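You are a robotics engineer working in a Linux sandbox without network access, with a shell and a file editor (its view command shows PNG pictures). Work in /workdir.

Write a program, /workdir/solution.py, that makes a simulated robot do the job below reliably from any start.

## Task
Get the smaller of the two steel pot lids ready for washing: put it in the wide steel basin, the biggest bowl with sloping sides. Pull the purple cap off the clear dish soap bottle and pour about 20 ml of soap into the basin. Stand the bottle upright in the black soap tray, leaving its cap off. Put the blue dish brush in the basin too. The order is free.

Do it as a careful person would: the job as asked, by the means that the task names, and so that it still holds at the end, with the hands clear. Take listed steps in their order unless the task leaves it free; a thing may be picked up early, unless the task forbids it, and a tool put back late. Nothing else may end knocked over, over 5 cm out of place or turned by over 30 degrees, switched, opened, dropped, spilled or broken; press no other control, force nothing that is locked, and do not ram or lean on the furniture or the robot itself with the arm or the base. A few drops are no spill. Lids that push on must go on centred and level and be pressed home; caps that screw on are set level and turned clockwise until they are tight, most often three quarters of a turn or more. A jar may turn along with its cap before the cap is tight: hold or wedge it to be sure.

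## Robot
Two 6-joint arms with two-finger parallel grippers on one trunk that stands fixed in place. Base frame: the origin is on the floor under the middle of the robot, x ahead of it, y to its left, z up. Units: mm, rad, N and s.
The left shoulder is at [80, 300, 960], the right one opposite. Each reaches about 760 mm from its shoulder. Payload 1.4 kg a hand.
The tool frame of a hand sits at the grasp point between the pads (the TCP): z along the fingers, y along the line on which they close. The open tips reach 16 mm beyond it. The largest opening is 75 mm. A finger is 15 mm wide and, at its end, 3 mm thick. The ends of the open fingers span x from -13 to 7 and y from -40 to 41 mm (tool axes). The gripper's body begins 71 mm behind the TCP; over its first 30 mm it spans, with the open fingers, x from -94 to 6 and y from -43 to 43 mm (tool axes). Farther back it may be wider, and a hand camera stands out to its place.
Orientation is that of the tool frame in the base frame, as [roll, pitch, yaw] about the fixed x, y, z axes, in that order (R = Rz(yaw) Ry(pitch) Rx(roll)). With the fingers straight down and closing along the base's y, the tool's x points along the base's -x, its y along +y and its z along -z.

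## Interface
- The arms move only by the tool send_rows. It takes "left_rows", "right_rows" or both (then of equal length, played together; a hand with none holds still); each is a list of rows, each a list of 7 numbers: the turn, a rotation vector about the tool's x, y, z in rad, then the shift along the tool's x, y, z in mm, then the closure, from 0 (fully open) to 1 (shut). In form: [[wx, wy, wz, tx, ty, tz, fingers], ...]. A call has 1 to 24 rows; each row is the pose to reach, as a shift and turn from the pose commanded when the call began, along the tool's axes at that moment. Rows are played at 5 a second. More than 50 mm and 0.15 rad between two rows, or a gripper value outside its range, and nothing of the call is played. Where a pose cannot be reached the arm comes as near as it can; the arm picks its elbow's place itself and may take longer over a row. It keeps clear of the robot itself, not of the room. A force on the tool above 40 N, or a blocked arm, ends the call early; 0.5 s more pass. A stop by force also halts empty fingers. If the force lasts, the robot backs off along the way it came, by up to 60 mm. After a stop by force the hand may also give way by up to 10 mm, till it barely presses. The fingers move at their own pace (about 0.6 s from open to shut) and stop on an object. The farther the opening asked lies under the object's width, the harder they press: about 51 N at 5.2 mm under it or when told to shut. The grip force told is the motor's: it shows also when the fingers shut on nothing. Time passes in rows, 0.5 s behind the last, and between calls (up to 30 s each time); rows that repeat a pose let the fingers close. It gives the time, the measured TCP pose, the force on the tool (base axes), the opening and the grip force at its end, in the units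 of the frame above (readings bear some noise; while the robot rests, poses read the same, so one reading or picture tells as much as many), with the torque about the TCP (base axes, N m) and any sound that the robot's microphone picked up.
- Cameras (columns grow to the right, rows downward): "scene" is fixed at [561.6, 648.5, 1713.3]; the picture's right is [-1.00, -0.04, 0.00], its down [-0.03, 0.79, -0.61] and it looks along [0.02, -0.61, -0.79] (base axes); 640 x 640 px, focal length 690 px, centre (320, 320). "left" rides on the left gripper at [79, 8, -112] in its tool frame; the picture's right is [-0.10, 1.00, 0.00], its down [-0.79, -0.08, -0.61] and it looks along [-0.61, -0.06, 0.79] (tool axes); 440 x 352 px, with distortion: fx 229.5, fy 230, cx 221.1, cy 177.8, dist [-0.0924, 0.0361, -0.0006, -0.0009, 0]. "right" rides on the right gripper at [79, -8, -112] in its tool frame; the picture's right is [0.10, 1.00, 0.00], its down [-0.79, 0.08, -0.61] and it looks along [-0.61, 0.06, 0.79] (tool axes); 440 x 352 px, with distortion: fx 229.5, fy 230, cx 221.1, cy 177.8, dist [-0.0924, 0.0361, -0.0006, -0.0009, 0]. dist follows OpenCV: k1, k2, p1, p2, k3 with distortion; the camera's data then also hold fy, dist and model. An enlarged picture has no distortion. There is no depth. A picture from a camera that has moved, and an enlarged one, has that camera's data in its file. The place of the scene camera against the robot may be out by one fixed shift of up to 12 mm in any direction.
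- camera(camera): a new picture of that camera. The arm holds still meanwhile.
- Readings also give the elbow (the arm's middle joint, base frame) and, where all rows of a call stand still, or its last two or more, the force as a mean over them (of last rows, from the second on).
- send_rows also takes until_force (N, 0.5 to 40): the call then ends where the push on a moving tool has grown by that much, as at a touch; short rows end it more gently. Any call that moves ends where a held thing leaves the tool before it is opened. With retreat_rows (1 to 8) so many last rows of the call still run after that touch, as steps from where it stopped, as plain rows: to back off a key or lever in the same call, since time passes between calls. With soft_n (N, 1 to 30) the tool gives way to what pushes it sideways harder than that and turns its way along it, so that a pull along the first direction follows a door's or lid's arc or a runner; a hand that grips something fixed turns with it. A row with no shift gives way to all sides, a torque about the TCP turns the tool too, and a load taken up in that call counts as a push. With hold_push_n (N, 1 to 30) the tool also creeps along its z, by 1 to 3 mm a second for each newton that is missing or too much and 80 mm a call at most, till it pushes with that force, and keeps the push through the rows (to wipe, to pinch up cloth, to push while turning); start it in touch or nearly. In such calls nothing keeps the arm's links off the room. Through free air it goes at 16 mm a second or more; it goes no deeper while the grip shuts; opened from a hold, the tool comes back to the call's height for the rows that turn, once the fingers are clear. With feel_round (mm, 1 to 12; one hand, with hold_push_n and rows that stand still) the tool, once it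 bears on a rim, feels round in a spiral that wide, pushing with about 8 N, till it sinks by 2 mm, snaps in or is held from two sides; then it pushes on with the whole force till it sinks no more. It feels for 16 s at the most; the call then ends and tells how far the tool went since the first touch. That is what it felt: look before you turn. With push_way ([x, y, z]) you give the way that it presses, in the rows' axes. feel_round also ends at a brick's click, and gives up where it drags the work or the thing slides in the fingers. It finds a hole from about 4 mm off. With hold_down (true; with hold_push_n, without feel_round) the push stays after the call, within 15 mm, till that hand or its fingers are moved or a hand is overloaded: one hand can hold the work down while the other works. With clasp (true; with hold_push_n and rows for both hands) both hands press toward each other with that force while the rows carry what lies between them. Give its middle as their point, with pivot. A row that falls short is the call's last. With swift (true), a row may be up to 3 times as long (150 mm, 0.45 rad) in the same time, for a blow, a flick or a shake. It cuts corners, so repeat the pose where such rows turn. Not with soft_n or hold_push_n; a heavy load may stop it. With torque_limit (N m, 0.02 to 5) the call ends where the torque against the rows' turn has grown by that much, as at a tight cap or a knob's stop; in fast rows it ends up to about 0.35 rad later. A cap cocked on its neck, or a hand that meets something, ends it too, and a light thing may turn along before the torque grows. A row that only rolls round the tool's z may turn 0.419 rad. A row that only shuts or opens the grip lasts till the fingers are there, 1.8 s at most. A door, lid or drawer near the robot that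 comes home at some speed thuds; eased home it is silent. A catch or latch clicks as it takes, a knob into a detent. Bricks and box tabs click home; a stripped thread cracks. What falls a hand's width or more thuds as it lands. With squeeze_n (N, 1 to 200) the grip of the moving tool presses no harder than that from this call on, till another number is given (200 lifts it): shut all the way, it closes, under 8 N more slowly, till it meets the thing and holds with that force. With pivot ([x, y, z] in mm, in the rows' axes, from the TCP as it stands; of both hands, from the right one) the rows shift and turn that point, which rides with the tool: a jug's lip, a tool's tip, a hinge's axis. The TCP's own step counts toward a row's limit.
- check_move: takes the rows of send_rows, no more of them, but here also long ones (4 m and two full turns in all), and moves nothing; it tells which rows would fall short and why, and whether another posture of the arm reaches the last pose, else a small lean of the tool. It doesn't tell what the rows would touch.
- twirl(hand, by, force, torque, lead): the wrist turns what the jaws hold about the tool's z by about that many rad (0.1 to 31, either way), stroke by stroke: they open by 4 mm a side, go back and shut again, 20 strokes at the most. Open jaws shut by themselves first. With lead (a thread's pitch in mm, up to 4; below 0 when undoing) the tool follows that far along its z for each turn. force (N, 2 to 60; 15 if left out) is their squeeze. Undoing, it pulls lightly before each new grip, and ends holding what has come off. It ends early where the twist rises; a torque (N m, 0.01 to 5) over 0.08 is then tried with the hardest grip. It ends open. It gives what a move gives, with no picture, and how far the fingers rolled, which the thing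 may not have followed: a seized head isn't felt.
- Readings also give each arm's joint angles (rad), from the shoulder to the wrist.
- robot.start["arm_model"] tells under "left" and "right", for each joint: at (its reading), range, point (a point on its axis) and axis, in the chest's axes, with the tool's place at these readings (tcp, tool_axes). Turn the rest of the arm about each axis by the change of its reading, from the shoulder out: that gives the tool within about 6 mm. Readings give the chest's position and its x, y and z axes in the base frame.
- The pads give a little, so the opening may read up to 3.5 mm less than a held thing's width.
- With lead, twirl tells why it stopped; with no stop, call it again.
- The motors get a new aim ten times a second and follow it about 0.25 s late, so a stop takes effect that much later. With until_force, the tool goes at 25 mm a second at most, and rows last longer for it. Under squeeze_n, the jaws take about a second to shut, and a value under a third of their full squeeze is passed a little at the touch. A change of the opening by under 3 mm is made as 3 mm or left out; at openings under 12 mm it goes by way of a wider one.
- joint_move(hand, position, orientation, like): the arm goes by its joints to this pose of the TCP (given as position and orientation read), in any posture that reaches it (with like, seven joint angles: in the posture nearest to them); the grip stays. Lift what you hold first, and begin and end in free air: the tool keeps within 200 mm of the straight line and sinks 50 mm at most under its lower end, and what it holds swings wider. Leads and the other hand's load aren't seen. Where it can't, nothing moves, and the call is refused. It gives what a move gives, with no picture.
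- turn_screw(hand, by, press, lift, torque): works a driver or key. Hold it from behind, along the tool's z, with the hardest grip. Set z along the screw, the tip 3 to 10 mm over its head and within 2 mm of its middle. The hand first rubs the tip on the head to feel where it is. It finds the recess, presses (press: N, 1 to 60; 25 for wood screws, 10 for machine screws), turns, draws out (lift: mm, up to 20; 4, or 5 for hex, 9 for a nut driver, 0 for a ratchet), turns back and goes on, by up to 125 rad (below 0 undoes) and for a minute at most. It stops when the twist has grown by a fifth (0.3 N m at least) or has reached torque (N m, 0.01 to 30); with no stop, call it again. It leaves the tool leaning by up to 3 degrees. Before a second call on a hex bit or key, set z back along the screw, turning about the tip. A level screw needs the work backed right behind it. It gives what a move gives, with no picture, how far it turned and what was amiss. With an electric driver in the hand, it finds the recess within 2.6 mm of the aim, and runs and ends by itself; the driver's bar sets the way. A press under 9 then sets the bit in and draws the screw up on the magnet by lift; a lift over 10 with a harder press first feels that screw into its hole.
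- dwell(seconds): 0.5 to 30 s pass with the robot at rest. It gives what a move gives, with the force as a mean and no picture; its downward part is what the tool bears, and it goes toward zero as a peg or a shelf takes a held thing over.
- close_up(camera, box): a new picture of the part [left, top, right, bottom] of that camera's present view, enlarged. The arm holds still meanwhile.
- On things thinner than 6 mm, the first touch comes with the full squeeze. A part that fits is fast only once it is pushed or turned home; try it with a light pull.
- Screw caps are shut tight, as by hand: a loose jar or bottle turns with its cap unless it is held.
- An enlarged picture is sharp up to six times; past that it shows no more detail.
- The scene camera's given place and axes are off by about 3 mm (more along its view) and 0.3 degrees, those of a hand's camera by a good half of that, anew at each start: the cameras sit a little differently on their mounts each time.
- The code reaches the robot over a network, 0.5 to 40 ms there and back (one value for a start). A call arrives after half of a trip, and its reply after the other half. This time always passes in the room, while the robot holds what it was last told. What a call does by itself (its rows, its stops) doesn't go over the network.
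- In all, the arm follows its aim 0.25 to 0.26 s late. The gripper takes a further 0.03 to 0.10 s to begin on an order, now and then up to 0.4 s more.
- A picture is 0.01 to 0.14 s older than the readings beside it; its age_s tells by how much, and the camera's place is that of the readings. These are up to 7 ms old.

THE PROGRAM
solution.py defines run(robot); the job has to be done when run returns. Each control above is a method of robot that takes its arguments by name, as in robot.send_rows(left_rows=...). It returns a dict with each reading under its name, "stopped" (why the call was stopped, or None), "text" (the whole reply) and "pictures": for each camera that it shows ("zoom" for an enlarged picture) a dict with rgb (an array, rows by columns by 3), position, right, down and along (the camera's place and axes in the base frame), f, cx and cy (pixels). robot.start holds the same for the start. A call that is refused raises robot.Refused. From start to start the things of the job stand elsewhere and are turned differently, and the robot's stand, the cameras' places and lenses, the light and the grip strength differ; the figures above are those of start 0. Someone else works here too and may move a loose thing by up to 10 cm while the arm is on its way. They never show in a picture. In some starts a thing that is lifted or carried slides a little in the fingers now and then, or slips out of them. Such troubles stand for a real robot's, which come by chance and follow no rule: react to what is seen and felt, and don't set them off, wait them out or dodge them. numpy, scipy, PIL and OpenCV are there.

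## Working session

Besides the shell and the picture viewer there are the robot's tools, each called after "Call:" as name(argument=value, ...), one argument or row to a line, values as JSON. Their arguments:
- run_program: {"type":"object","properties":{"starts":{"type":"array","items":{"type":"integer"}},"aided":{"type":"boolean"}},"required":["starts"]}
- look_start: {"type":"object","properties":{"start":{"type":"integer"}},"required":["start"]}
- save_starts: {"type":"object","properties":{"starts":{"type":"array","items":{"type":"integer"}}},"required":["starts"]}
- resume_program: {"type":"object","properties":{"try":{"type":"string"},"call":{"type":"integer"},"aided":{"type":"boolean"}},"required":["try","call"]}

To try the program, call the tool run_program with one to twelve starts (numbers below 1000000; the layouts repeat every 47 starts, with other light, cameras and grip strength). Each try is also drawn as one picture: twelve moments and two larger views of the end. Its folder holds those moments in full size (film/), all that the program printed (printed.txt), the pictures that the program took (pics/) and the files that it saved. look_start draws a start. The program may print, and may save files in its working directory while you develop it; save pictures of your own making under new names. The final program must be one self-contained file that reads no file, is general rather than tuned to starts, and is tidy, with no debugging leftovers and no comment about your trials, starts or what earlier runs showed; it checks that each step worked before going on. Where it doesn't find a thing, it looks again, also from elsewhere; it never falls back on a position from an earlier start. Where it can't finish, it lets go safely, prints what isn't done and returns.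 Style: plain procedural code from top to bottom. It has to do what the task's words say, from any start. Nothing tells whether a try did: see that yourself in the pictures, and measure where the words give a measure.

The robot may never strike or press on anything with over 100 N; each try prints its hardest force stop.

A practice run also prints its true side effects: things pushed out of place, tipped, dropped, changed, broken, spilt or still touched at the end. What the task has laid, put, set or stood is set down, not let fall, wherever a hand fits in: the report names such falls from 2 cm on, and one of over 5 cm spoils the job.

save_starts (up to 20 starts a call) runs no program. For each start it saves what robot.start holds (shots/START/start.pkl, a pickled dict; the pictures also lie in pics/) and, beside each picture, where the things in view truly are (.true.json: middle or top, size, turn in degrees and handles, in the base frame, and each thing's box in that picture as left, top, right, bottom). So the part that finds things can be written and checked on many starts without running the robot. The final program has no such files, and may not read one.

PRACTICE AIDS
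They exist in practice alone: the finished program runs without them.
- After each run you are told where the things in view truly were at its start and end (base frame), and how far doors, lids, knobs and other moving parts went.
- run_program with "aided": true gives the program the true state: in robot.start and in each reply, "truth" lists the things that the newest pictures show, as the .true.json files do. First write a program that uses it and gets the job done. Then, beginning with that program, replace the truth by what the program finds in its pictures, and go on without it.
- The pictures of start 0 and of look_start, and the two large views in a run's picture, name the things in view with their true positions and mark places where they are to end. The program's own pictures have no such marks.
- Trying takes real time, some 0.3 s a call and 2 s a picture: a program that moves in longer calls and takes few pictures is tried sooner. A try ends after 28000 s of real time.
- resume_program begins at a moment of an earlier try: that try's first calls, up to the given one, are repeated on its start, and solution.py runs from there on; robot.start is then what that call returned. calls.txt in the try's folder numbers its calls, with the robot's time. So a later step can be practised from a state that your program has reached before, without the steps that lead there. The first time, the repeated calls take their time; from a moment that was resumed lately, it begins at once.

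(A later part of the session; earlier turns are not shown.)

Call:
run_program(
  starts=[164,171,172,173,174,175,176,177,178,179,180,181],
  aided=true,
)

```text
start 164: the program ran to its end; ended at 435 s after 271 calls; force stops 0; side effects: none; picture: runs/072_start164/film.png
truly, at the start (base frame, mm): small steel lid middle [773.0, 299.0, 887.0], turned -168.0 degrees; steel basin middle [690.0, 60.0, 905.0], turned -180.0 degrees; dish soap bottle middle [650.0, -120.0, 942.0], turned 180.0 degrees; black soap tray top [670.0, -320.0, 863.0], turned 180.0 degrees; dish brush middle [670.0, -180.0, 880.0], turned -180.0 degrees; soap tray middle [675.0, -319.0, 877.0], turned 180.0 degrees; scouring pad middle [696.0, -329.0, 870.0]; bottle cap middle [650.0, -120.0, 1015.0], turned 180.0 degrees
truly, at the end (base frame, mm): small steel lid middle [679.0, 64.0, 895.0], turned 167.0 degrees; steel basin middle [683.0, 63.0, 905.0], turned 176.0 degrees; dish soap bottle middle [616.0, -350.0, 945.0], turned -149.0 degrees; black soap tray top [670.0, -320.0, 863.0], turned -180.0 degrees; dish brush middle [657.0, 112.0, 935.0], turned -23.0 degrees; bottle cap middle [634.0, 415.0, 872.0], turned -13.0 degrees; soap tray middle [675.0, -320.0, 877.0], turned -180.0 degrees; scouring pad middle [696.0, -329.0, 870.0]
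truly, parts that move: top drawer slides from 0 (shut) to 515 (open) mm: -0 at the start, -0 to -0 on the way, -0 at the end; second drawer slides from 0 (shut) to 515 (open) mm: 0 at the start, 0 to 0 on the way, 0 at the end; kettle switch turns from 0 (shut) to 14 (open) degrees: 0 at the start, 0 to 0 on the way, 0 at the end; right low cupboard door turns from 0 (shut) to 108 (open) degrees: 0 at the start, 0 to 0 on the way, 0 at the end; kitchen scale tare button slides from 0 (shut) to 2 (open) mm: -0 at the start, -0 to -0 on the way, -0 at the end

start 171: the program ran to its end; ended at 426 s after 269 calls; force stops 0; side effects: none; picture: runs/072_start171/film.png
truly, at the start (base frame, mm): small steel lid middle [727.0, 367.0, 887.0], turned -34.0 degrees; steel basin middle [690.0, 110.0, 905.0], turned -180.0 degrees; dish soap bottle middle [623.0, -60.0, 942.0], turned -18.0 degrees; black soap tray top [670.0, -270.0, 863.0], turned 180.0 degrees; dish brush middle [670.0, -130.0, 880.0], turned -180.0 degrees; soap tray middle [675.0, -269.0, 877.0], turned 180.0 degrees; scouring pad middle [696.0, -279.0, 870.0]; bottle cap middle [623.0, -60.0, 1015.0], turned -18.0 degrees
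truly, at the end (base frame, mm): small steel lid middle [689.0, 113.0, 895.0], turned -62.0 degrees; steel basin middle [691.0, 110.0, 905.0], turned 179.0 degrees; dish soap bottle middle [603.0, -287.0, 945.0], turned 37.0 degrees; black soap tray top [670.0, -270.0, 863.0], turned -180.0 degrees; dish brush middle [666.0, 158.0, 935.0], turned -16.0 degrees; bottle cap middle [633.0, 484.0, 872.0], turned 175.0 degrees; soap tray middle [675.0, -270.0, 877.0], turned -180.0 degrees; scouring pad middle [696.0, -279.0, 870.0]
truly, parts that move: top drawer slides from 0 (shut) to 515 (open) mm: -0 at the start, -0 to -0 on the way, -0 at the end; second drawer slides from 0 (shut) to 515 (open) mm: 0 at the start, 0 to 0 on the way, 0 at the end; right low cupboard door turns from 0 (shut) to 108 (open) degrees: 0 at the start, 0 to 0 on the way, 0 at the end
  [164] STOP stopped in row 1 (left hand): the held thing left the tool; the commanded pose is now the measured one
Mishap: stopped in row 1 (left hand): the held thing left the tool; the commanded pose is now the measured one

start 172: the program ran to its end; ended at 420 s after 261 calls; force stops 0; side effects: none; picture: runs/072_start172/film.png
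truly, at the start (base frame, mm): small steel lid middle [631.0, 392.0, 887.0], turned 110.0 degrees; steel basin middle [690.0, 110.0, 905.0], turned -180.0 degrees; dish soap bottle middle [696.0, -60.0, 942.0], turned 171.0 degrees; black soap tray top [670.0, -270.0, 863.0], turned 180.0 degrees; dish brush middle [670.0, -130.0, 880.0], turned -180.0 degrees; soap tray middle [675.0, -269.0, 877.0], turned 180.0 degrees; scouring pad middle [696.0, -279.0, 870.0]; kitchen scale tare button middle [614.0, 675.0, 879.0], slid to -0.0 (shut 0.0, open 2.0); bottle cap middle [696.0, -60.0, 1015.0], turned 171.0 degrees; kitchen scale middle [700.0, 730.0, 869.0], turned -90.0 degrees
truly, at the end (base frame, mm): small steel lid middle [685.0, 111.0, 896.0], turned 84.0 degrees; steel basin middle [690.0, 110.0, 905.0], turned -180.0 degrees; dish soap bottle middle [606.0, -284.0, 945.0], turned -151.0 degrees; black soap tray top [670.0, -270.0, 863.0], turned 180.0 degrees; dish brush middle [663.0, 158.0, 934.0], turned -15.0 degrees; soap tray middle [675.0, -269.0, 877.0], turned 180.0 degrees; scouring pad middle [696.0, -279.0, 870.0]; bottle cap middle [637.0, 531.0, 872.0], turned -2.0 degrees
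truly, parts that move: kitchen scale tare button slides from 0 (shut) to 2 (open) mm: -0 at the start, -0 to -0 on the way, -0 at the end; top drawer slides from 0 (shut) to 515 (open) mm: -0 at the start, -0 to -0 on the way, -0 at the end; second drawer slides from 0 (shut) to 515 (open) mm: 0 at the start, 0 to 0 on the way, 0 at the end; right low cupboard door turns from 0 (shut) to 108 (open) degrees: 0 at the start, 0 to 0 on the way, 0 at the end; kettle switch turns from 0 (shut) to 14 (open) degrees: 0 at the start, 0 to 0 on the way, 0 at the end
Mishap: the lid has slid down to the fingertips

start 173: the program ran to its end; ended at 469 s after 265 calls; force stops 1, the hardest at 41 N; side effects: none; picture: runs/072_start173/film.png
truly, at the start (base frame, mm): small steel lid middle [673.0, 438.0, 887.0], turned 127.0 degrees; steel basin middle [690.0, 160.0, 905.0], turned -180.0 degrees; dish soap bottle middle [650.0, -20.0, 942.0], turned 180.0 degrees; black soap tray top [670.0, -220.0, 863.0], turned 180.0 degrees; dish brush middle [670.0, -80.0, 880.0], turned -180.0 degrees; soap tray middle [675.0, -219.0, 877.0], turned 180.0 degrees; scouring pad middle [696.0, -229.0, 870.0]; kitchen scale tare button middle [614.0, 725.0, 879.0], slid to -0.0 (shut 0.0, open 2.0); bottle cap middle [650.0, -20.0, 1015.0], turned 180.0 degrees
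truly, at the end (base frame, mm): small steel lid middle [683.0, 160.0, 895.0], turned 103.0 degrees; steel basin middle [687.0, 162.0, 905.0], turned -180.0 degrees; dish soap bottle middle [603.0, -249.0, 945.0], turned -156.0 degrees; black soap tray top [665.0, -241.0, 863.0], turned 174.0 degrees; dish brush middle [600.0, -82.0, 863.0], turned -180.0 degrees; soap tray middle [670.0, -241.0, 877.0], turned 174.0 degrees; scouring pad middle [691.0, -263.0, 870.0]; bottle cap middle [633.0, 546.0, 872.0], turned 1.0 degrees
truly, parts that move: kitchen scale tare button slides from 0 (shut) to 2 (open) mm: -0 at the start, -0 to -0 on the way, -0 at the end; top drawer slides from 0 (shut) to 515 (open) mm: -0 at the start, -0 to -0 on the way, -0 at the end; second drawer slides from 0 (shut) to 515 (open) mm: 0 at the start, 0 to 0 on the way, 0 at the end; right low cupboard door turns from 0 (shut) to 108 (open) degrees: 0 at the start, 0 to 0 on the way, 0 at the end; kettle switch turns from 0 (shut) to 14 (open) degrees: 0 at the start, 0 to 0 on the way, 0 at the end
  [168] STOP stopped in row 5 (right hand): the held thing left the tool; the commanded pose is now the measured one
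Mishap: stopped in row 5 (right hand): the held thing left the tool; the commanded pose is now the measured one
Mishap: the brush is not where it was
Mishap: the brush is not where it was
Mishap: the brush is not where it was
  [237] STOP stopped in row 2 (right hand): the force on the tool passed its limit at 41 N (the readings are from after the stop); the commanded pose is now the measured one
Mishap: stopped in row 2 (right hand): the force on the tool passed its limit at 41 N (the readings are from after the stop); the commanded pose is now the measured one
Mishap: the brush is not between the fingers
Not done: put the brush in the basin

start 174: the program ran to its end; ended at 369 s after 220 calls; force stops 0; side effects: none; picture: runs/072_start174/film.png
truly, at the start (base frame, mm): small steel lid middle [657.0, 422.0, 887.0], turned -110.0 degrees; steel basin middle [690.0, 60.0, 905.0], turned -180.0 degrees; dish soap bottle middle [708.0, -114.0, 942.0], turned -167.0 degrees; black soap tray top [670.0, -320.0, 863.0], turned 180.0 degrees; dish brush middle [670.0, -180.0, 880.0], turned -180.0 degrees; soap tray middle [675.0, -319.0, 877.0], turned 180.0 degrees; scouring pad middle [696.0, -329.0, 870.0]; bottle cap middle [708.0, -114.0, 1015.0], turned -167.0 degrees; kitchen scale middle [700.0, 680.0, 869.0], turned -90.0 degrees
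truly, at the end (base frame, mm): small steel lid middle [692.0, 57.0, 895.0], turned -142.0 degrees; steel basin middle [696.0, 57.0, 905.0], turned 179.0 degrees; dish soap bottle middle [612.0, -336.0, 945.0], turned -144.0 degrees; black soap tray top [670.0, -320.0, 863.0], turned -180.0 degrees; dish brush middle [671.0, 98.0, 933.0], turned -18.0 degrees; bottle cap middle [636.0, 257.0, 872.0], turned -20.0 degrees; soap tray middle [675.0, -319.0, 877.0], turned -180.0 degrees; scouring pad middle [696.0, -329.0, 870.0]
truly, parts that move: top drawer slides from 0 (shut) to 515 (open) mm: -0 at the start, -0 to -0 on the way, -0 at the end; second drawer slides from 0 (shut) to 515 (open) mm: 0 at the start, 0 to 0 on the way, 0 at the end; right low cupboard door turns from 0 (shut) to 108 (open) degrees: 0 at the start, 0 to 0 on the way, 0 at the end; kettle switch turns from 0 (shut) to 14 (open) degrees: 0 at the start, 0 to 0 on the way, 0 at the end

start 175: the program ran to its end; ended at 378 s after 229 calls; force stops 0; side effects: none; picture: runs/072_start175/film.png
truly, at the start (base frame, mm): small steel lid middle [621.0, 442.0, 887.0], turned -87.0 degrees; steel basin middle [690.0, 110.0, 905.0], turned -180.0 degrees; dish soap bottle middle [650.0, -70.0, 942.0], turned 180.0 degrees; black soap tray top [670.0, -270.0, 863.0], turned 180.0 degrees; dish brush middle [670.0, -130.0, 880.0], turned -180.0 degrees; soap tray middle [675.0, -269.0, 877.0], turned 180.0 degrees; scouring pad middle [696.0, -279.0, 870.0]; kitchen scale tare button middle [614.0, 675.0, 879.0], slid to -0.0 (shut 0.0, open 2.0); bottle cap middle [650.0, -70.0, 1015.0], turned 180.0 degrees; kitchen scale middle [700.0, 730.0, 869.0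], turned -90.0 degrees
truly, at the end (base frame, mm): small steel lid middle [686.0, 108.0, 895.0], turned -118.0 degrees; steel basin middle [689.0, 110.0, 905.0], turned 180.0 degrees; dish soap bottle middle [607.0, -280.0, 945.0], turned -151.0 degrees; black soap tray top [670.0, -270.0, 863.0], turned -180.0 degrees; dish brush middle [659.0, 150.0, 934.0], turned -15.0 degrees; bottle cap middle [619.0, 291.0, 872.0], turned -30.0 degrees; soap tray middle [675.0, -269.0, 877.0], turned -180.0 degrees; scouring pad middle [696.0, -279.0, 870.0]
truly, parts that move: kitchen scale tare button slides from 0 (shut) to 2 (open) mm: -0 at the start, -0 to -0 on the way, -0 at the end; top drawer slides from 0 (shut) to 515 (open) mm: -0 at the start, -0 to -0 on the way, -0 at the end; second drawer slides from 0 (shut) to 515 (open) mm: 0 at the start, 0 to 0 on the way, 0 at the end; right low cupboard door turns from 0 (shut) to 108 (open) degrees: 0 at the start, 0 to 0 on the way, 0 at the end; kettle switch turns from 0 (shut) to 14 (open) degrees: 0 at the start, 0 to 0 on the way, 0 at the end

start 176: the program ran to its end; ended at 326 s after 202 calls; force stops 0; side effects: none; picture: runs/072_start176/film.png
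truly, at the start (base frame, mm): small steel lid middle [680.0, 432.0, 887.0], turned 114.0 degrees; steel basin middle [755.0, 154.0, 905.0], turned 83.0 degrees; dish soap bottle middle [655.0, -43.0, 942.0], turned 10.0 degrees; black soap tray top [720.0, -270.0, 863.0], turned 180.0 degrees; dish brush middle [720.0, -130.0, 880.0], turned -180.0 degrees; soap tray middle [725.0, -269.0, 877.0], turned 180.0 degrees; scouring pad middle [746.0, -279.0, 870.0]; kitchen scale tare button middle [664.0, 675.0, 879.0], slid to -0.0 (shut 0.0, open 2.0); bottle cap middle [655.0, -43.0, 1015.0], turned 10.0 degrees
truly, at the end (base frame, mm): small steel lid middle [754.0, 156.0, 895.0], turned 89.0 degrees; steel basin middle [757.0, 153.0, 905.0], turned 83.0 degrees; dish soap bottle middle [665.0, -293.0, 945.0], turned 28.0 degrees; black soap tray top [720.0, -270.0, 863.0], turned -180.0 degrees; dish brush middle [729.0, 199.0, 935.0], turned -13.0 degrees; soap tray middle [725.0, -270.0, 877.0], turned -180.0 degrees; scouring pad middle [746.0, -279.0, 870.0]; bottle cap middle [691.0, 555.0, 872.0], turned -173.0 degrees
truly, parts that move: kitchen scale tare button slides from 0 (shut) to 2 (open) mm: -0 at the start, -0 to -0 on the way, -0 at the end; top drawer slides from 0 (shut) to 515 (open) mm: -0 at the start, -0 to -0 on the way, -0 at the end; kettle switch turns from 0 (shut) to 14 (open) degrees: 0 at the start, 0 to 0 on the way, 0 at the end; induction plate heat dial turns from 210 (shut) to 0 (open) degrees: 210 at the start, 210 to 210 on the way, 210 at the end; right low cupboard door turns from 0 (shut) to 108 (open) degrees: 0 at the start, 0 to 0 on the way, 0 at the end; second drawer slides from 0 (shut) to 515 (open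) mm: 0 at the start, 0 to 0 on the way, 0 at the end

start 177: the program ran to its end; ended at 372 s after 236 calls; force stops 0; side effects: none; picture: runs/072_start177/film.png
truly, at the start (base frame, mm): small steel lid middle [699.0, 364.0, 887.0], turned -164.0 degrees; steel basin middle [690.0, 110.0, 905.0], turned -180.0 degrees; dish soap bottle middle [650.0, -70.0, 942.0], turned 180.0 degrees; black soap tray top [670.0, -270.0, 863.0], turned 180.0 degrees; dish brush middle [670.0, -130.0, 880.0], turned -180.0 degrees; soap tray middle [675.0, -269.0, 877.0], turned 180.0 degrees; scouring pad middle [696.0, -279.0, 870.0]; bottle cap middle [650.0, -70.0, 1015.0], turned 180.0 degrees
truly, at the end (base frame, mm): small steel lid middle [677.0, 113.0, 895.0], turned 174.0 degrees; steel basin middle [680.0, 111.0, 905.0], turned 179.0 degrees; dish soap bottle middle [615.0, -309.0, 945.0], turned -148.0 degrees; black soap tray top [670.0, -270.0, 863.0], turned -180.0 degrees; dish brush middle [648.0, 159.0, 934.0], turned -10.0 degrees; bottle cap middle [626.0, 467.0, 872.0], turned -5.0 degrees; soap tray middle [675.0, -270.0, 877.0], turned -180.0 degrees; scouring pad middle [696.0, -279.0, 870.0]
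truly, parts that move: top drawer slides from 0 (shut) to 515 (open) mm: -0 at the start, -0 to -0 on the way, -0 at the end; second drawer slides from 0 (shut) to 515 (open) mm: 0 at the start, 0 to 0 on the way, 0 at the end; kettle switch turns from 0 (shut) to 14 (open) degrees: 0 at the start, 0 to 0 on the way, 0 at the end; right low cupboard door turns from 0 (shut) to 108 (open) degrees: 0 at the start, 0 to 0 on the way, 0 at the end

start 178: the program ran to its end; ended at 461 s after 285 calls; force stops 0; side effects: none; picture: runs/072_start178/film.png
truly, at the start (base frame, mm): small steel lid middle [785.0, 397.0, 887.0], turned -107.0 degrees; steel basin middle [740.0, 110.0, 905.0], turned -180.0 degrees; dish soap bottle middle [700.0, -70.0, 942.0], turned 180.0 degrees; black soap tray top [720.0, -270.0, 863.0], turned 180.0 degrees; dish brush middle [720.0, -130.0, 880.0], turned -180.0 degrees; soap tray middle [725.0, -269.0, 877.0], turned 180.0 degrees; scouring pad middle [746.0, -279.0, 870.0]; bottle cap middle [700.0, -70.0, 1015.0], turned 180.0 degrees
truly, at the end (base frame, mm): small steel lid middle [739.0, 112.0, 895.0], turned -131.0 degrees; steel basin middle [742.0, 109.0, 905.0], turned -180.0 degrees; dish soap bottle middle [656.0, -278.0, 945.0], turned -145.0 degrees; black soap tray top [720.0, -270.0, 863.0], turned 180.0 degrees; dish brush middle [722.0, 137.0, 932.0], turned -18.0 degrees; soap tray middle [725.0, -270.0, 877.0], turned 180.0 degrees; bottle cap middle [674.0, 494.0, 872.0], turned -3.0 degrees; scouring pad middle [746.0, -279.0, 870.0]
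truly, parts that move: top drawer slides from 0 (shut) to 515 (open) mm: -0 at the start, -0 to -0 on the way, -0 at the end; second drawer slides from 0 (shut) to 515 (open) mm: 0 at the start, 0 to 0 on the way, 0 at the end; right low cupboard door turns from 0 (shut) to 108 (open) degrees: 0 at the start, 0 to 0 on the way, 0 at the end
  [226] STOP stopped in row 4 (right hand): the held thing left the tool; the commanded pose is now the measured one
Mishap: stopped in row 4 (right hand): the held thing left the tool; the commanded pose is now the measured one

start 179: the program ran to its end; ended at 404 s after 236 calls; force stops 0; side effects: none; picture: runs/072_start179/film.png
truly, at the start (base frame, mm): small steel lid middle [691.0, 456.0, 887.0], turned 90.0 degrees; steel basin middle [712.0, 102.0, 905.0], turned -2.0 degrees; dish soap bottle middle [700.0, -70.0, 942.0], turned 180.0 degrees; black soap tray top [720.0, -270.0, 863.0], turned 180.0 degrees; dish brush middle [720.0, -130.0, 880.0], turned -180.0 degrees; soap tray middle [725.0, -269.0, 877.0], turned 180.0 degrees; scouring pad middle [746.0, -279.0, 870.0]; bottle cap middle [700.0, -70.0, 1015.0], turned 180.0 degrees
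truly, at the end (base frame, mm): small steel lid middle [710.0, 102.0, 895.0], turned 59.0 degrees; steel basin middle [714.0, 101.0, 905.0], turned -2.0 degrees; dish soap bottle middle [654.0, -280.0, 945.0], turned -147.0 degrees; black soap tray top [720.0, -270.0, 863.0], turned -180.0 degrees; dish brush middle [688.0, 143.0, 933.0], turned -16.0 degrees; bottle cap middle [649.0, 291.0, 872.0], turned -18.0 degrees; soap tray middle [725.0, -269.0, 877.0], turned -180.0 degrees; scouring pad middle [746.0, -279.0, 870.0]
truly, parts that move: top drawer slides from 0 (shut) to 515 (open) mm: -0 at the start, -0 to -0 on the way, -0 at the end; second drawer slides from 0 (shut) to 515 (open) mm: 0 at the start, 0 to 0 on the way, 0 at the end; right low cupboard door turns from 0 (shut) to 108 (open) degrees: 0 at the start, 0 to 0 on the way, 0 at the end; kettle switch turns from 0 (shut) to 14 (open) degrees: 0 at the start, 0 to 0 on the way, 0 at the end

start 180: the program ran to its end; ended at 428 s after 270 calls; force stops 0; side effects: none; picture: runs/072_start180/film.png
truly, at the start (base frame, mm): small steel lid middle [603.0, 368.0, 887.0], turned 19.0 degrees; steel basin middle [640.0, 110.0, 905.0], turned -180.0 degrees; dish soap bottle middle [600.0, -70.0, 942.0], turned -180.0 degrees; black soap tray top [620.0, -270.0, 863.0], turned 180.0 degrees; dish brush middle [620.0, -130.0, 880.0], turned -180.0 degrees; soap tray middle [625.0, -269.0, 877.0], turned 180.0 degrees; scouring pad middle [646.0, -279.0, 870.0]; kitchen scale tare button middle [564.0, 675.0, 879.0], slid to -0.0 (shut 0.0, open 2.0); bottle cap middle [600.0, -70.0, 1015.0], turned -180.0 degrees; kitchen scale middle [650.0, 730.0, 869.0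], turned -90.0 degrees; steel tumbler middle [810.0, -400.0, 911.0], turned 180.0 degrees; top drawer middle [779.0, -145.0, 724.0], slid to -0.0 (shut 0.0, open 515.0)
truly, at the end (base frame, mm): small steel lid middle [638.0, 108.0, 895.0], turned -5.0 degrees; steel basin middle [642.0, 108.0, 905.0], turned -179.0 degrees; dish soap bottle middle [551.0, -274.0, 945.0], turned -152.0 degrees; black soap tray top [620.0, -270.0, 863.0], turned 180.0 degrees; dish brush middle [616.0, 152.0, 933.0], turned -17.0 degrees; soap tray middle [625.0, -269.0, 877.0], turned 180.0 degrees; scouring pad middle [646.0, -279.0, 870.0]; bottle cap middle [574.0, 515.0, 872.0], turned -3.0 degrees; kitchen scale tare button middle [564.0, 675.0, 879.0], slid to -0.0 (shut 0.0, open 2.0)
truly, parts that move: kitchen scale tare button slides from 0 (shut) to 2 (open) mm: -0 at the start, -0 to -0 on the way, -0 at the end; top drawer slides from 0 (shut) to 515 (open) mm: -0 at the start, -0 to -0 on the way, -0 at the end; second drawer slides from 0 (shut) to 515 (open) mm: 0 at the start, 0 to 0 on the way, 0 at the end; right low cupboard door turns from 0 (shut) to 108 (open) degrees: 0 at the start, 0 to 0 on the way, 0 at the end
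Mishap: the bottle has slipped

start 181: the program ran to its end; ended at 406 s after 241 calls; force stops 0; side effects: none; picture: runs/072_start181/film.png
truly, at the start (base frame, mm): small steel lid middle [657.0, 339.0, 887.0], turned 97.0 degrees; steel basin middle [690.0, 60.0, 905.0], turned -180.0 degrees; dish soap bottle middle [666.0, -118.0, 942.0], turned 0.0 degrees; black soap tray top [670.0, -320.0, 863.0], turned 180.0 degrees; dish brush middle [680.0, -180.0, 880.0], turned 180.0 degrees; soap tray middle [675.0, -319.0, 877.0], turned 180.0 degrees; scouring pad middle [696.0, -329.0, 870.0]; bottle cap middle [666.0, -118.0, 1015.0], turned 0.0 degrees; kitchen scale tare button middle [614.0, 625.0, 879.0], slid to -0.0 (shut 0.0, open 2.0)
truly, at the end (base frame, mm): small steel lid middle [689.0, 60.0, 895.0], turned 72.0 degrees; steel basin middle [693.0, 59.0, 905.0], turned 180.0 degrees; dish soap bottle middle [612.0, -326.0, 945.0], turned 25.0 degrees; black soap tray top [670.0, -320.0, 863.0], turned -180.0 degrees; dish brush middle [667.0, 107.0, 934.0], turned -19.0 degrees; bottle cap middle [626.0, 461.0, 872.0], turned 170.0 degrees; soap tray middle [675.0, -319.0, 877.0], turned -180.0 degrees; scouring pad middle [696.0, -329.0, 870.0]; kitchen scale tare button middle [614.0, 625.0, 879.0], slid to -0.0 (shut 0.0, open 2.0)
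truly, parts that move: kitchen scale tare button slides from 0 (shut) to 2 (open) mm: -0 at the start, -0 to -0 on the way, -0 at the end; top drawer slides from 0 (shut) to 515 (open) mm: -0 at the start, -0 to -0 on the way, -0 at the end; second drawer slides from 0 (shut) to 515 (open) mm: 0 at the start, 0 to 0 on the way, 0 at the end; kettle switch turns from 0 (shut) to 14 (open) degrees: 0 at the start, 0 to 0 on the way, 0 at the end; right low cupboard door turns from 0 (shut) to 108 (open) degrees: 0 at the start, 0 to 0 on the way, 0 at the end
```

```bash
cd /workdir && ls src dev runs | tail -60 && wc -l src/* && cat dev/mk.sh dev/final.sh
```

```text
065_start140
065_start141
065_start142
065_start143
065_start144
065_start145
065_start146
065_start147
065_start148
065_start149
066_start146
067_start146
068_start146
069_start137
069_start145
069_start146
069_start147
069_start150
069_start151
069_start152
069_start155
069_start157
069_start158
069_start159
069_start160
070_start150
070_start157
070_start161
070_start162
070_start163
070_start164
070_start165
070_start166
070_start167
070_start168
070_start169
070_start170
071_start150
072_start164
072_start171
072_start172
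072_start173
072_start174
072_start175
072_start176
072_start177
072_start178
072_start179
072_start180
072_start181

src:
a_head.py
b_vision.py
c_motion.py
d_find.py
e_bottle.py
f_lid.py
g_brush.py
h_run.py
  130 src/a_head.py
  285 src/b_vision.py
  167 src/c_motion.py
  115 src/d_find.py
  281 src/e_bottle.py
  113 src/f_lid.py
   70 src/g_brush.py
   46 src/h_run.py
 1207 total
#!/bin/sh
# development build with the recorder; extra files may override run()
cd /workdir; cat src/[a-h]_*.py "$@" dev/debug.py > solution.py; python3 -m py_compile solution.py
#!/bin/sh
# the clean build: no recorder, no dbg lines
cd /workdir; cat src/[a-h]_*.py | grep -v '^ *dbg(' > ${1:-solution.py}; python3 -m py_compile ${1:-solution.py}
```

```bash
cd /workdir && cat src/g_brush.py src/h_run.py
```

```text
# ---------------------------------------------------------------- the brush

BRUSH_IN_HAND = np.array([-8, 0, -4])
BRUSH_PITCH = 25


def brush_in_basin(basin):
    """The head lies on the far side of the lid, and the handle passes the knob and rests on the near rim."""
    yaw = bearing("left", basin)
    return pose(np.r_[basin[:2], FLOOR_HEIGHT + 34] + spin(yaw) @ [43, 28, 0], spin(yaw + 180) @ nod(-BRUSH_PITCH))


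def take_brush(bot, seen, basin):
    """Grips the brush by its neck with the right hand, and lifts it."""
    brush = pose(seen.at, spin(seen.yaw))
    tilt = tilt_of(reachable("right", brush @ pose(GRIP_ON_NECK, aim(0, 43)))) + 2
    open_to(bot, "right", 62)
    grip = holding(GRIP_ON_NECK, aim(0, tilt), BRUSH_IN_HAND)
    brush = home_in(bot, "right", "brush", brush, grip, (130, 75, 35))
    open_to(bot, "right", 36)  # wider fingers could take in the tray's rim
    reach(bot, "right", reachable("right", brush @ grip, 3), 3, 12)
    load = grasp(bot, "right", "brush", brush, 13.5, 17.5)
    nearest = min(to_base(brush, np.vstack(BRUSH)), key=lambda point: gap(point, basin))
    load.home[:3, 3] += from_under_rim(basin, nearest, 5)
    lift(bot, "right", np.zeros(3), 145)


def pass_brush(bot, basin):
    """The left hand takes the brush over by its handle, so that the head points away from it."""
    over_rim = to_base(raised(brush_in_basin(basin), 28), GRIP_ON_HANDLE)
    tilt = tilt_of(reachable("left", pose(over_rim, aim(bearing("left", basin), 35)))) + BRUSH_PITCH
    grip = holding(np.zeros(3), aim(180, min(tilt, 64)), BRUSH_IN_HAND)
    for place, yaw in (([470, -140, 1015], 45), ([430, -105, 995], 85), ([430, -105, 945], 90)):
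        move(bot, "right", bringing(bot, "right", place, spin(yaw)), 25)
    open_to(bot, "left", 65)
    handle = held(bot, "right") @ pose(GRIP_ON_HANDLE, np.eye(3))
    handle = home_in(bot, "left", "handle", handle, raised(grip, 15), (110, 65))
    move(bot, "left", backed(handle @ grip, 30), 15)
    reach(bot, "left", handle @ grip, 3, 12)
    load = grasp(bot, "left", "brush", handle @ pose(-GRIP_ON_HANDLE, np.eye(3)), 19, 28)
    load.home = brush_in_basin(basin) @ load.grip
    open_to(bot, "right", 70)
    park(bot, "right")
    shift(bot, "left", 65 * UP, 20)


def brush_is_in(bot, basin):
    """Whether the scene camera shows the brush leaning in the basin."""
    pic, laid = picture(bot, "scene"), brush_in_basin(basin)
    return any(match(pic, turned(BRUSH, spin(yaw) @ laid[:3, :3]), blue, laid[:3, 3], 50, 2)[1] > 0.6
               for yaw in range(-40, 41, 5))


def brush_to_basin(bot):
    basin = find(bot, "basin").at
    if not bot.loads:
        carried = ("left", "brush") in bot.taken
        if carried and brush_is_in(bot, basin):
            return
        seen = find(bot, "brush")
        if carried and gap(seen.at, basin) < RIM_RADIUS:
            return
        take_brush(bot, seen, basin)
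    if "right" in bot.loads:
        pass_brush(bot, basin)
    lay_in_basin(bot, basin, brush_in_basin, 28)
    if not brush_is_in(bot, find(bot, "basin").at):
        raise Trouble("the brush is not to be seen in the basin")


# ---------------------------------------------------------------- the job

def attempt(bot, step):
    """Runs a step, and after a mishap takes it up again. Returns whether it worked."""
    for bot.mishaps in range(6):
        try:
            if bot.mishaps:
                recover(bot)
            step(bot)
            return True
        except (Trouble, bot.robot.Refused) as trouble:
            print("Mishap:", trouble)
            dbg("TROUBLE", step.__name__, trouble)
    return False


def let_go(bot):
    recover(bot)
    for hand in list(bot.loads):
        put_back(bot, hand)
    for hand in SIDE:
        park(bot, hand)


def run(robot):
    bot = SimpleNamespace(robot=robot, now=robot.start, closure={hand: 0.0 for hand in SIDE}, loads={}, taken={},
                          offset={hand: np.zeros(3) for hand in SIDE},
                          soap=SimpleNamespace(marks=np.full(2, np.nan), roll=90, gave=0, expected=0, poured=0))
    bot.first = {hand: tool(bot, hand) for hand in SIDE}
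    attempt(bot, let_go)
    uncapped = attempt(bot, pull_cap) and attempt(bot, put_cap_down)
    poured = uncapped and attempt(bot, pour)
    stood = uncapped and attempt(bot, stand_bottle)
    upright = stood and attempt(bot, straighten_bottle)
    attempt(bot, let_go)
    lid = attempt(bot, lid_to_basin)
    attempt(bot, let_go)
    brush = stood and attempt(bot, brush_to_basin)  # the bottle stood in the way to the brush
    attempt(bot, let_go)
    for task, done in (("take the cap off and set it down", uncapped), ("pour 20 ml of soap into the basin", poured),
                       ("stand the bottle upright in the tray", upright), ("put the lid in the basin", lid),
                       ("put the brush in the basin", brush)):
        if not done:
            print("Not done:", task)
```

```bash
cd /workdir && cat src/a_head.py src/b_vision.py
```

```text
"""Soap into the steel basin, the open bottle into the tray, the small lid and the brush into the basin."""
from types import SimpleNamespace

import cv2
import numpy as np
from scipy.spatial.transform import Rotation

# Sizes in mm. Heights are in the base frame.
COUNTER = 860
RIM_HEIGHT, RIM_RADIUS, FLOOR_HEIGHT = COUNTER + 91, 128, COUNTER + 5
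KNOB_HEIGHT, LID_RADIUS = COUNTER + 48, 83
CAP_HEIGHT = COUNTER + 155
HEAD_HEIGHT = COUNTER + 25
TRAY_HEIGHT, PAD_HEIGHT = COUNTER + 34, COUNTER + 16
CLEAR_HEIGHT = COUNTER + 170
WORK_AREA = np.array([[470.0, -520.0], [900.0, 640.0]])
GRANITE = np.array([68, 65.5, 60])
UP = np.array([0.0, 0.0, 1.0])
SIDE = {"left": 1, "right": -1}


class Trouble(Exception):
    """A step cannot go on."""


# ---------------------------------------------------------------- geometry

def turn(vector):
    return Rotation.from_rotvec(vector).as_matrix()


def turn_vector(matrix):
    return Rotation.from_matrix(matrix).as_rotvec()


def spin(yaw):
    return turn(np.radians(yaw) * UP)


def nod(pitch):
    return turn([0, np.radians(pitch), 0])


def heading(vector):
    return np.degrees(np.arctan2(vector[1], vector[0]))


def wrap(angle, period=360):
    return (angle + period / 2) % period - period / 2


def unit(vector):
    return vector / np.linalg.norm(vector)


def gap(a, b):
    """Distance in plan view."""
    return np.linalg.norm((np.asarray(a) - b)[..., :2], axis=-1)


def pose(point, axes):
    result = np.eye(4)
    result[:3, :3], result[:3, 3] = axes, point
    return result


def aim(yaw, tilt, roll=0):
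    """Tool axes with the fingers heading to yaw, tilted up from straight down, and rolled (degrees)."""
    return spin(yaw) @ nod(-tilt) @ np.diag([-1.0, 1.0, -1.0]) @ spin(roll)


def to_base(frame, points):
    return np.asarray(points) @ frame[:3, :3].T + frame[:3, 3]


def to_frame(frame, points):
    return (np.asarray(points) - frame[:3, 3]) @ frame[:3, :3]


def raised(frame, by):
    return pose(frame[:3, 3] + by * UP, frame[:3, :3])


def backed(frame, by):
    return pose(frame[:3, 3] - by * frame[:3, 2], frame[:3, :3])


def holding(point, axes, in_tool):
    """The tool pose that brings a point riding with the tool to this place."""
    return pose(point - axes @ in_tool, axes)


def from_under_rim(basin, point, radius):
    """The shift that takes a thing of this radius out from under the basin's rim."""
    apart = (point - basin) * [1, 1, 0]
    return max(RIM_RADIUS + radius + 20 - np.linalg.norm(apart), 0) * unit(apart)


def bearing(hand, point):
    return heading(point - np.array([60, 300 * SIDE[hand], 0]))


def slack(hand, frame):
    """How far a tool pose lies inside the arm's reach (mm) and the wrist's ranges (degrees)."""
    wrist = to_base(frame, [-44, 0, -166.5]) - [60, 300 * SIDE[hand], 960]
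    into_plane = spin(-heading(wrist))
    wrist, axes = into_plane @ wrist, into_plane @ frame[:3, :3]
    fingers = axes[:, 2]
    tilt = np.arctan2(fingers[0], -fingers[2])
    out, up = wrist[0] - 20 - 74 * np.sin(tilt), wrist[2] + 74 * np.cos(tilt)
    stretch = np.hypot(out, up)
    forearm = np.arctan2(up, out) - np.arccos(min(1, (stretch ** 2 + 252.3 ** 2 - 264 ** 2) / (2 * stretch * 252.3)))
    unrolled = np.array([-np.cos(tilt), 0, -np.sin(tilt)])
    roll = np.arctan2(np.cross(unrolled, axes[:, 0]) @ fingers, unrolled @ axes[:, 0])
    angles = np.degrees([1.329 + forearm - tilt, np.arcsin(fingers[1]), roll])
    return min(516 - stretch, *(np.array([88, 88, 118]) - np.abs(angles)))


def tilt_of(frame):
    return np.degrees(np.arccos(-frame[2, 2]))


def reachable(hand, frame, spare=12):
    """A tool pose, with the fingers tilted up by as much as the arm needs to get there."""
    across = unit(np.cross(frame[:3, 2] + [0.05, 0, 0], UP))
    tilted = max((pose(frame[:3, 3], turn(np.radians(more) * across) @ frame[:3, :3])
                  for more in range(max(91 - int(tilt_of(frame)), 1))), key=lambda one: min(slack(hand, one), spare))
    if slack(hand, tilted) < -15:
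        raise Trouble(f"a place is beyond the {hand} arm's reach")
    return tilted


# ---------------------------------------------------------------- shapes: lists of convex parts

def ring(rx, ry, z, power=2.0):
    a = np.linspace(0, 2 * np.pi, 32, endpoint=False)
    x, y = (np.sign(w) * np.abs(w) ** (2 / power) for w in (np.cos(a), np.sin(a)))
    return np.c_[rx * x, ry * y, np.full(32, z)]


def loft(rings):
    return [np.vstack(pair) for pair in zip(rings, rings[1:])]


def lathe(profile):
    return loft([ring(r, r, z) for r, z in profile])


def collar_arc(angles):
    return loft([np.array([[r, 0, z] for r in (10.5, 13) for z in (-17, -15)]) @ spin(angle).T for angle in angles])


def turned(shape, axes):
    return [part @ axes.T for part in shape]


# The knob's outline takes in its mirror image in the lid.
KNOB = lathe([(9.3, -35), (14.4, -32), (11.8, -25.8), (16.5, -23.2), (16.8, -20), (10.3, -13.4), (10.3, -7.2),
              (13.4, -4.6), (20.6, -2), (20.6, 3), (16.8, 5.7), (8.2, 6.7)])
CAP = lathe([(13.5, -12), (13.5, 11), (12.5, 12)])
COLLAR = lathe([(12.8, -17), (12.8, -15)])
COLLAR_FRONT, COLLAR_RING = collar_arc(range(70, 291, 22)), collar_arc(range(0, 361, 20))
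LABEL_BAND = [np.array([[x, y, z] for x, y in ((-27, 14), (-15, 20), (15, 20), (27, 14)) for z in (10, 41)], float)]
# The brush lies along +x from the middle of its head: x, half width, half thickness, z.
BRUSH_SPINE = np.array([[2, 11.5, 4, 1], [25, 9.5, 5.5, 5], [50, 8.5, 6, 7], [75, 9.5, 6.5, 5.5], [100, 11, 7, 2],
                        [135, 12.5, 8, -5], [165, 13, 8, -11], [205, 12.5, 7, -16], [218, 10, 5.5, -17],
                        [225, 3, 2, -17]])
HANDLE = loft([ring(w, t, 0)[:, [2, 0, 1]] + [x, 0, z] for x, w, t, z in BRUSH_SPINE])
BRUSH = lathe([(20, -4), (21.5, -1.5), (21.5, 0), (18, 4), (10.5, 6)]) + HANDLE
GRIP_ON_NECK, GRIP_ON_HANDLE = np.array([48, 0, 7]), np.array([140, 0, -6])
TRAY_RIM = np.array([[-157, -65], [-147, -8], [-135, 32], [-110, 66], [-60, 91], [0, 100], [60, 87], [100, 64],
                     [141, 26], [159, -63], [142, -75], [70, -95], [0, -101], [-70, -96], [-140, -79]], float)
TRAY = [np.c_[TRAY_RIM, np.zeros(len(TRAY_RIM))]]
PAD = loft([ring(37.5, 45, z, 20) for z in (-10, 0)])


# ---------------------------------------------------------------- pictures

def project(pic, points):
    d = np.asarray(points, float) - pic["position"]
    depth = np.maximum(d @ pic["along"], 1e-3)
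    x, y = np.clip(d @ pic["right"] / depth, -3, 3), np.clip(d @ pic["down"] / depth, -3, 3)
    if "dist" in pic:
        k1, k2, p1, p2, k3 = pic["dist"]
        r = x * x + y * y
        s = 1 + r * (k1 + r * (k2 + r * k3))
        x, y = x * s + 2 * p1 * x * y + p2 * (r + 2 * x * x), y * s + p1 * (r + 2 * y * y) + 2 * p2 * x * y
    return np.stack([pic["cx"] + pic["f"] * x, pic["cy"] + pic.get("fy", pic["f"]) * y], -1)


def pitched(pic, degrees):
    axes = turn(np.radians(degrees) * np.asarray(pic["right"]))
    return {**pic, "down": axes @ pic["down"], "along": axes @ pic["along"]}


def at_height(pic, point, z):
    """Where the line of sight through a point meets a level plane."""
    ray = point - pic["position"]
    return pic["position"] + ray * (z - pic["position"][2]) / ray[..., 2:]


def blur(image, sigma):
    return cv2.GaussianBlur(image, (0, 0), sigma)


def sample(pic, points, step):
    """The log colours that a picture shows at a grid of points, step mm apart; NaN outside of it."""
    pixels = project(pic, points).astype(np.float32)
    per_step = step * pic["f"] / np.linalg.norm(points.mean((0, 1)) - pic["position"])
    image = blur(pic["rgb"].astype(np.float32), max(0.5, 0.45 * per_step))
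    return np.log(8 + cv2.remap(image, pixels[..., 0], pixels[..., 1], cv2.INTER_LINEAR, borderValue=(np.nan,) * 3))


def level_grid(corners, z, step):
    x, y = np.meshgrid(*(np.arange(lo, hi, step) for lo, hi in np.transpose(corners)))
    return np.dstack([x, y, np.full(x.shape, z)])


def balanced(pic):
    """A picture without its camera's colour cast and brightness, judged by the granite of the counter."""
    granite = np.nanmedian(sample(pic, level_grid([[600, -400], [850, 550]], COUNTER, 6), 6), (0, 1))
    return {**pic, "rgb": pic["rgb"] * (GRANITE / (np.exp(granite) - 8))}


def ramp(value, low, high):
    return np.clip((value - low) / (high - low), 0, 1)


def magenta(colour):
    return (colour[..., 0] + colour[..., 2]) / 2 - colour[..., 1]


def purple(colour):
    r, g, b = np.moveaxis(colour, -1, 0)
    return ramp(np.minimum((r + b) / 2, np.minimum(r, b) + 0.08) - g, 0.02, 0.3)


def tinged(colour):
    """Purple, taking in the pale film of soap on a clear wall."""
    return ramp(magenta(colour), 0, 0.25)


def blue(colour, least=0.12):
    r, g, b = np.moveaxis(colour, -1, 0)
    return ramp(np.minimum(b - g, 0.6 * (b - r) - np.maximum(r - g, 0)), least, 0.12 + 1.6 * least)


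def bluish(colour):
    """Blue, taking in the pale sheen that it has from close by."""
    return blue(colour, 0.01)


def dark(colour):
    """Darker than most of the view."""
    shade = colour.mean(-1)
    return 1 - ramp(shade - np.nanmedian(shade), -0.9, -0.3)


def inky(colour):
    """Dark purple."""
    return (dark(colour) + 2 * ramp(magenta(colour), -0.1, 0.5)) / 3


def black(colour):
    """Dark and without the warm tone of the counter."""
    return 1 - ramp(colour.mean(-1) + 3 * (colour[..., 0] - colour[..., 2]), 3.5, 4.6)


def light(colour):
    return ramp(colour.mean(-1), 2.6, 4.2)


def match(pic, shape, tint, guess, span, step, depths=(1.0,), band=6):
    """Lays a shape's outline over the tinted patch that fits it best within span of the guess.

    depths are the distances to try, as multiples of the guess's. Returns the shape's place and the fit, -1 to 1.
    """
    eye = pic["position"]
    distance, along = np.linalg.norm(guess - eye), unit(guess - eye)
    right = unit(np.cross(along, UP + 1e-3))
    down = np.cross(along, right)

    def flat(points):
        return (points - eye) @ np.c_[right, down] * (distance / step / np.maximum((points - eye) @ along, 20))[:, None]

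    nearest = flat(np.vstack(shape) + eye + min(depths) * (guess - eye)).clip(-300, 300)
    low, high = np.floor(nearest.min(0) - 2 * band).astype(int), np.ceil(nearest.max(0) + 2 * band).astype(int)
    play = int(span / step) + 2
    u, v = np.meshgrid(*(np.arange(a - play, b + play) * step for a, b in zip(low, high)))
    image = tint(sample(pic, guess + u[..., None] * right + v[..., None] * down, step))
    seen = np.isfinite(image).astype(np.float32)
    image = np.nan_to_num(image).astype(np.float32)
    image = seen * (blur(image, 1) / (blur(seen, 1) + 1e-6) - blur(image, band) / (blur(seen, band) + 1e-6))
    fits, spots = [], []
    for depth in depths:
        mask = np.zeros(4 * (high - low)[::-1], np.uint8)
        for part in shape:
            corners = 4 * (flat(part + eye + depth * (guess - eye)) - low) + 1.5
            cv2.fillConvexPoly(mask, cv2.convexHull(np.round(16 * corners).astype(np.int32)), 255, cv2.LINE_8, 4)
        mask = cv2.resize(mask.astype(np.float32) / 255, None, fx=0.25, fy=0.25, interpolation=cv2.INTER_AREA)
        model = blur(mask, 1) - blur(mask, band)
        weight = blur(np.abs(model), band / 2)
        weight /= weight.max()
        common = cv2.matchTemplate(image, model * weight, cv2.TM_CCORR)
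        power = cv2.matchTemplate(image ** 2 + 5e-4, weight, cv2.TM_CCORR)
        fit = common / np.sqrt(power * (model ** 2 * weight).sum())
        row, col = np.add(np.unravel_index(fit[1:-1, 1:-1].argmax(), np.subtract(fit.shape, 2)), 1)
        fits.append(fit[row, col])
        spots.append([col + summit(fit[row, col - 1:col + 2]), row + summit(fit[row - 1:row + 2, col])])
    best = int(np.argmax(fits))
    index = best + (summit(fits[best - 1:best + 2]) if 0 < best < len(fits) - 1 else 0)
    depth, col, row = (np.interp(index, range(len(fits)), series) for series in (depths, *np.transpose(spots)))
    return eye + depth * (guess - eye + step * ((col - play) * right + (row - play) * down)), float(fits[best])


def summit(three):
    """Offset of a parabola's top from the middle one of three values."""
    a, b, c = three
    return float(np.clip((c - a) / (2 * max(2 * b - a - c, 1e-9)), -0.5, 0.5))


def peaks(score, grid, count, apart):
    score, found = np.nan_to_num(score, nan=-9), []
    for _ in range(count):
        index = np.unravel_index(score.argmax(), score.shape)
        found.append((grid[index], float(score[index])))
        score[gap(grid, grid[index]) < apart] = -9
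    return found


def roundness(pic, grid, radii):
    """For each point of a level grid, how well the edges at these radii run round it."""
    step = grid[0, 1, 0] - grid[0, 0, 0]
    edge = int(max(radii) / step) + 4
    wide = level_grid([grid[0, 0, :2] - edge * step, grid[-1, -1, :2] + (edge + 0.5) * step], grid[0, 0, 2], step)
    dy, dx = np.nan_to_num(np.gradient(blur(sample(pic, wide, step).mean(-1), 0.7)))
    ways = [blur(w, 1.0) for w in (dx * dx - dy * dy, 2 * dx * dy, dx * dx + dy * dy)]
    u, v = np.meshgrid(*[np.arange(-edge, edge + 1) * step] * 2)
    band = sum(np.exp(-0.5 * ((np.hypot(u, v) - r) / step) ** 2) for r in radii)
    angle = 2 * np.arctan2(v, u)
    return sum(cv2.matchTemplate((way / (ways[2] + 1e-3)).astype(np.float32),
                                 (band * wave / band.sum()).astype(np.float32), cv2.TM_CCORR)
               for way, wave in zip(ways, (np.cos(angle), np.sin(angle))))


def blobs(pic, tint, z, size):
    """A level grid over the work area, and how much a tinted patch of this size stands out at each point."""
    grid = level_grid(WORK_AREA, z, 3)
    image = tint(sample(pic, grid, 3))
    image = np.nan_to_num(image, nan=np.nanmedian(image) if np.isfinite(image).any() else 0)
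    return grid, blur(image, size / 12) - blur(image, size / 4)


def best_match(pic, shape, tint, guesses, yaws, span, step):
    """The best of several guesses and turns of a shape at a known height: place, yaw and fit."""
    tries = []
    for guess in guesses:
        for yaw in yaws:
            place, fit = match(pic, turned(shape, spin(yaw)), tint, guess, span, step)
            tries.append(SimpleNamespace(at=at_height(pic, place, guess[2]), yaw=yaw, fit=fit))
    return max(tries, key=lambda found: found.fit)


def best_turn(pic, shape, tint, guesses, yaws, span, step):
    rough = best_match(pic, shape, tint, guesses, yaws, span, 2 * step)
    finer = rough.yaw + (yaws[1] - yaws[0]) * np.linspace(-0.6, 0.6, 7)
    return best_match(pic, shape, tint, [rough.at], finer, 15, step)


def footprint(part, found):
    return cv2.convexHull((found.at + part @ spin(found.yaw).T)[:, :2].astype(np.float32))


# ---------------------------------------------------------------- finding things from afar

def spot_basin(pic):
    grid = level_grid(WORK_AREA, RIM_HEIGHT, 2)
    at, fit = peaks(roundness(pic, grid, [RIM_RADIUS - 2, RIM_RADIUS]), grid, 1, 0)[0]
    return SimpleNamespace(at=at, yaw=0, fit=fit)


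def spot_lid(pic):
    """A dark knob in the middle of rings of the small lid's size."""
    low = level_grid(WORK_AREA, COUNTER + 6, 2)
    rings = roundness(pic, low, [68, 75, 82])
    grid, score = blobs(pic, dark, KNOB_HEIGHT - 5, 50)
    tries = []
    for at, _ in peaks(rings, low, 3, 40) + peaks(score, grid, 12, 40):
        found = best_match(pic, KNOB, dark, [np.r_[at[:2], KNOB_HEIGHT]], [0], 16, 1.5)
        found.fit = np.sqrt(max(rings[gap(low, found.at) < 9].max(initial=0), 0) * max(found.fit, 0))
        tries.append(found)
    return max(tries, key=lambda found: found.fit)


def spot_cap(pic, z=CAP_HEIGHT):
    grid, score = blobs(pic, purple, z, 30)
    return best_match(pic, CAP + COLLAR, purple, [at for at, _ in peaks(score, grid, 5, 30)], [0], 20, 1.2)


def spot_brush(pic):
    grid, score = blobs(pic, blue, HEAD_HEIGHT, 40)
    return best_turn(pic, BRUSH, blue, [peaks(score, grid, 1, 0)[0][0]], np.arange(-180, 180, 10), 230, 2)


def spot_tray(pic):
    """The tray, and as its place the middle of the floor that the scouring pad leaves bare, rather on its near side."""
    grid, score = blobs(pic, black, PAD_HEIGHT, 200)
    pad = best_turn(pic, PAD, light, [at for at, _ in peaks(score, grid, 4, 120)], np.arange(-90, 90, 15), 120, 1.5)
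    tray = best_turn(pic, TRAY, black, [np.r_[pad.at[:2], TRAY_HEIGHT]], np.arange(-180, 180, 10), 80, 1.1)
    floor, taken = footprint(0.77 * TRAY[0], tray), footprint(PAD[0], pad)
    spots = level_grid([tray.at[:2] - 100, tray.at[:2] + 100], COUNTER + 3, 2).reshape(-1, 3)
    room = [min(cv2.pointPolygonTest(floor, at, True), -cv2.pointPolygonTest(taken, at, True))
            + 15 * (at[0] < pad.at[0]) for at in spots[:, :2].tolist()]
    fit = np.sqrt(max(tray.fit, 0) * max(pad.fit, 0)) if gap(pad.at, tray.at) < 90 else 0
    return SimpleNamespace(at=spots[np.argmax(room)], yaw=tray.yaw, fit=fit)
```

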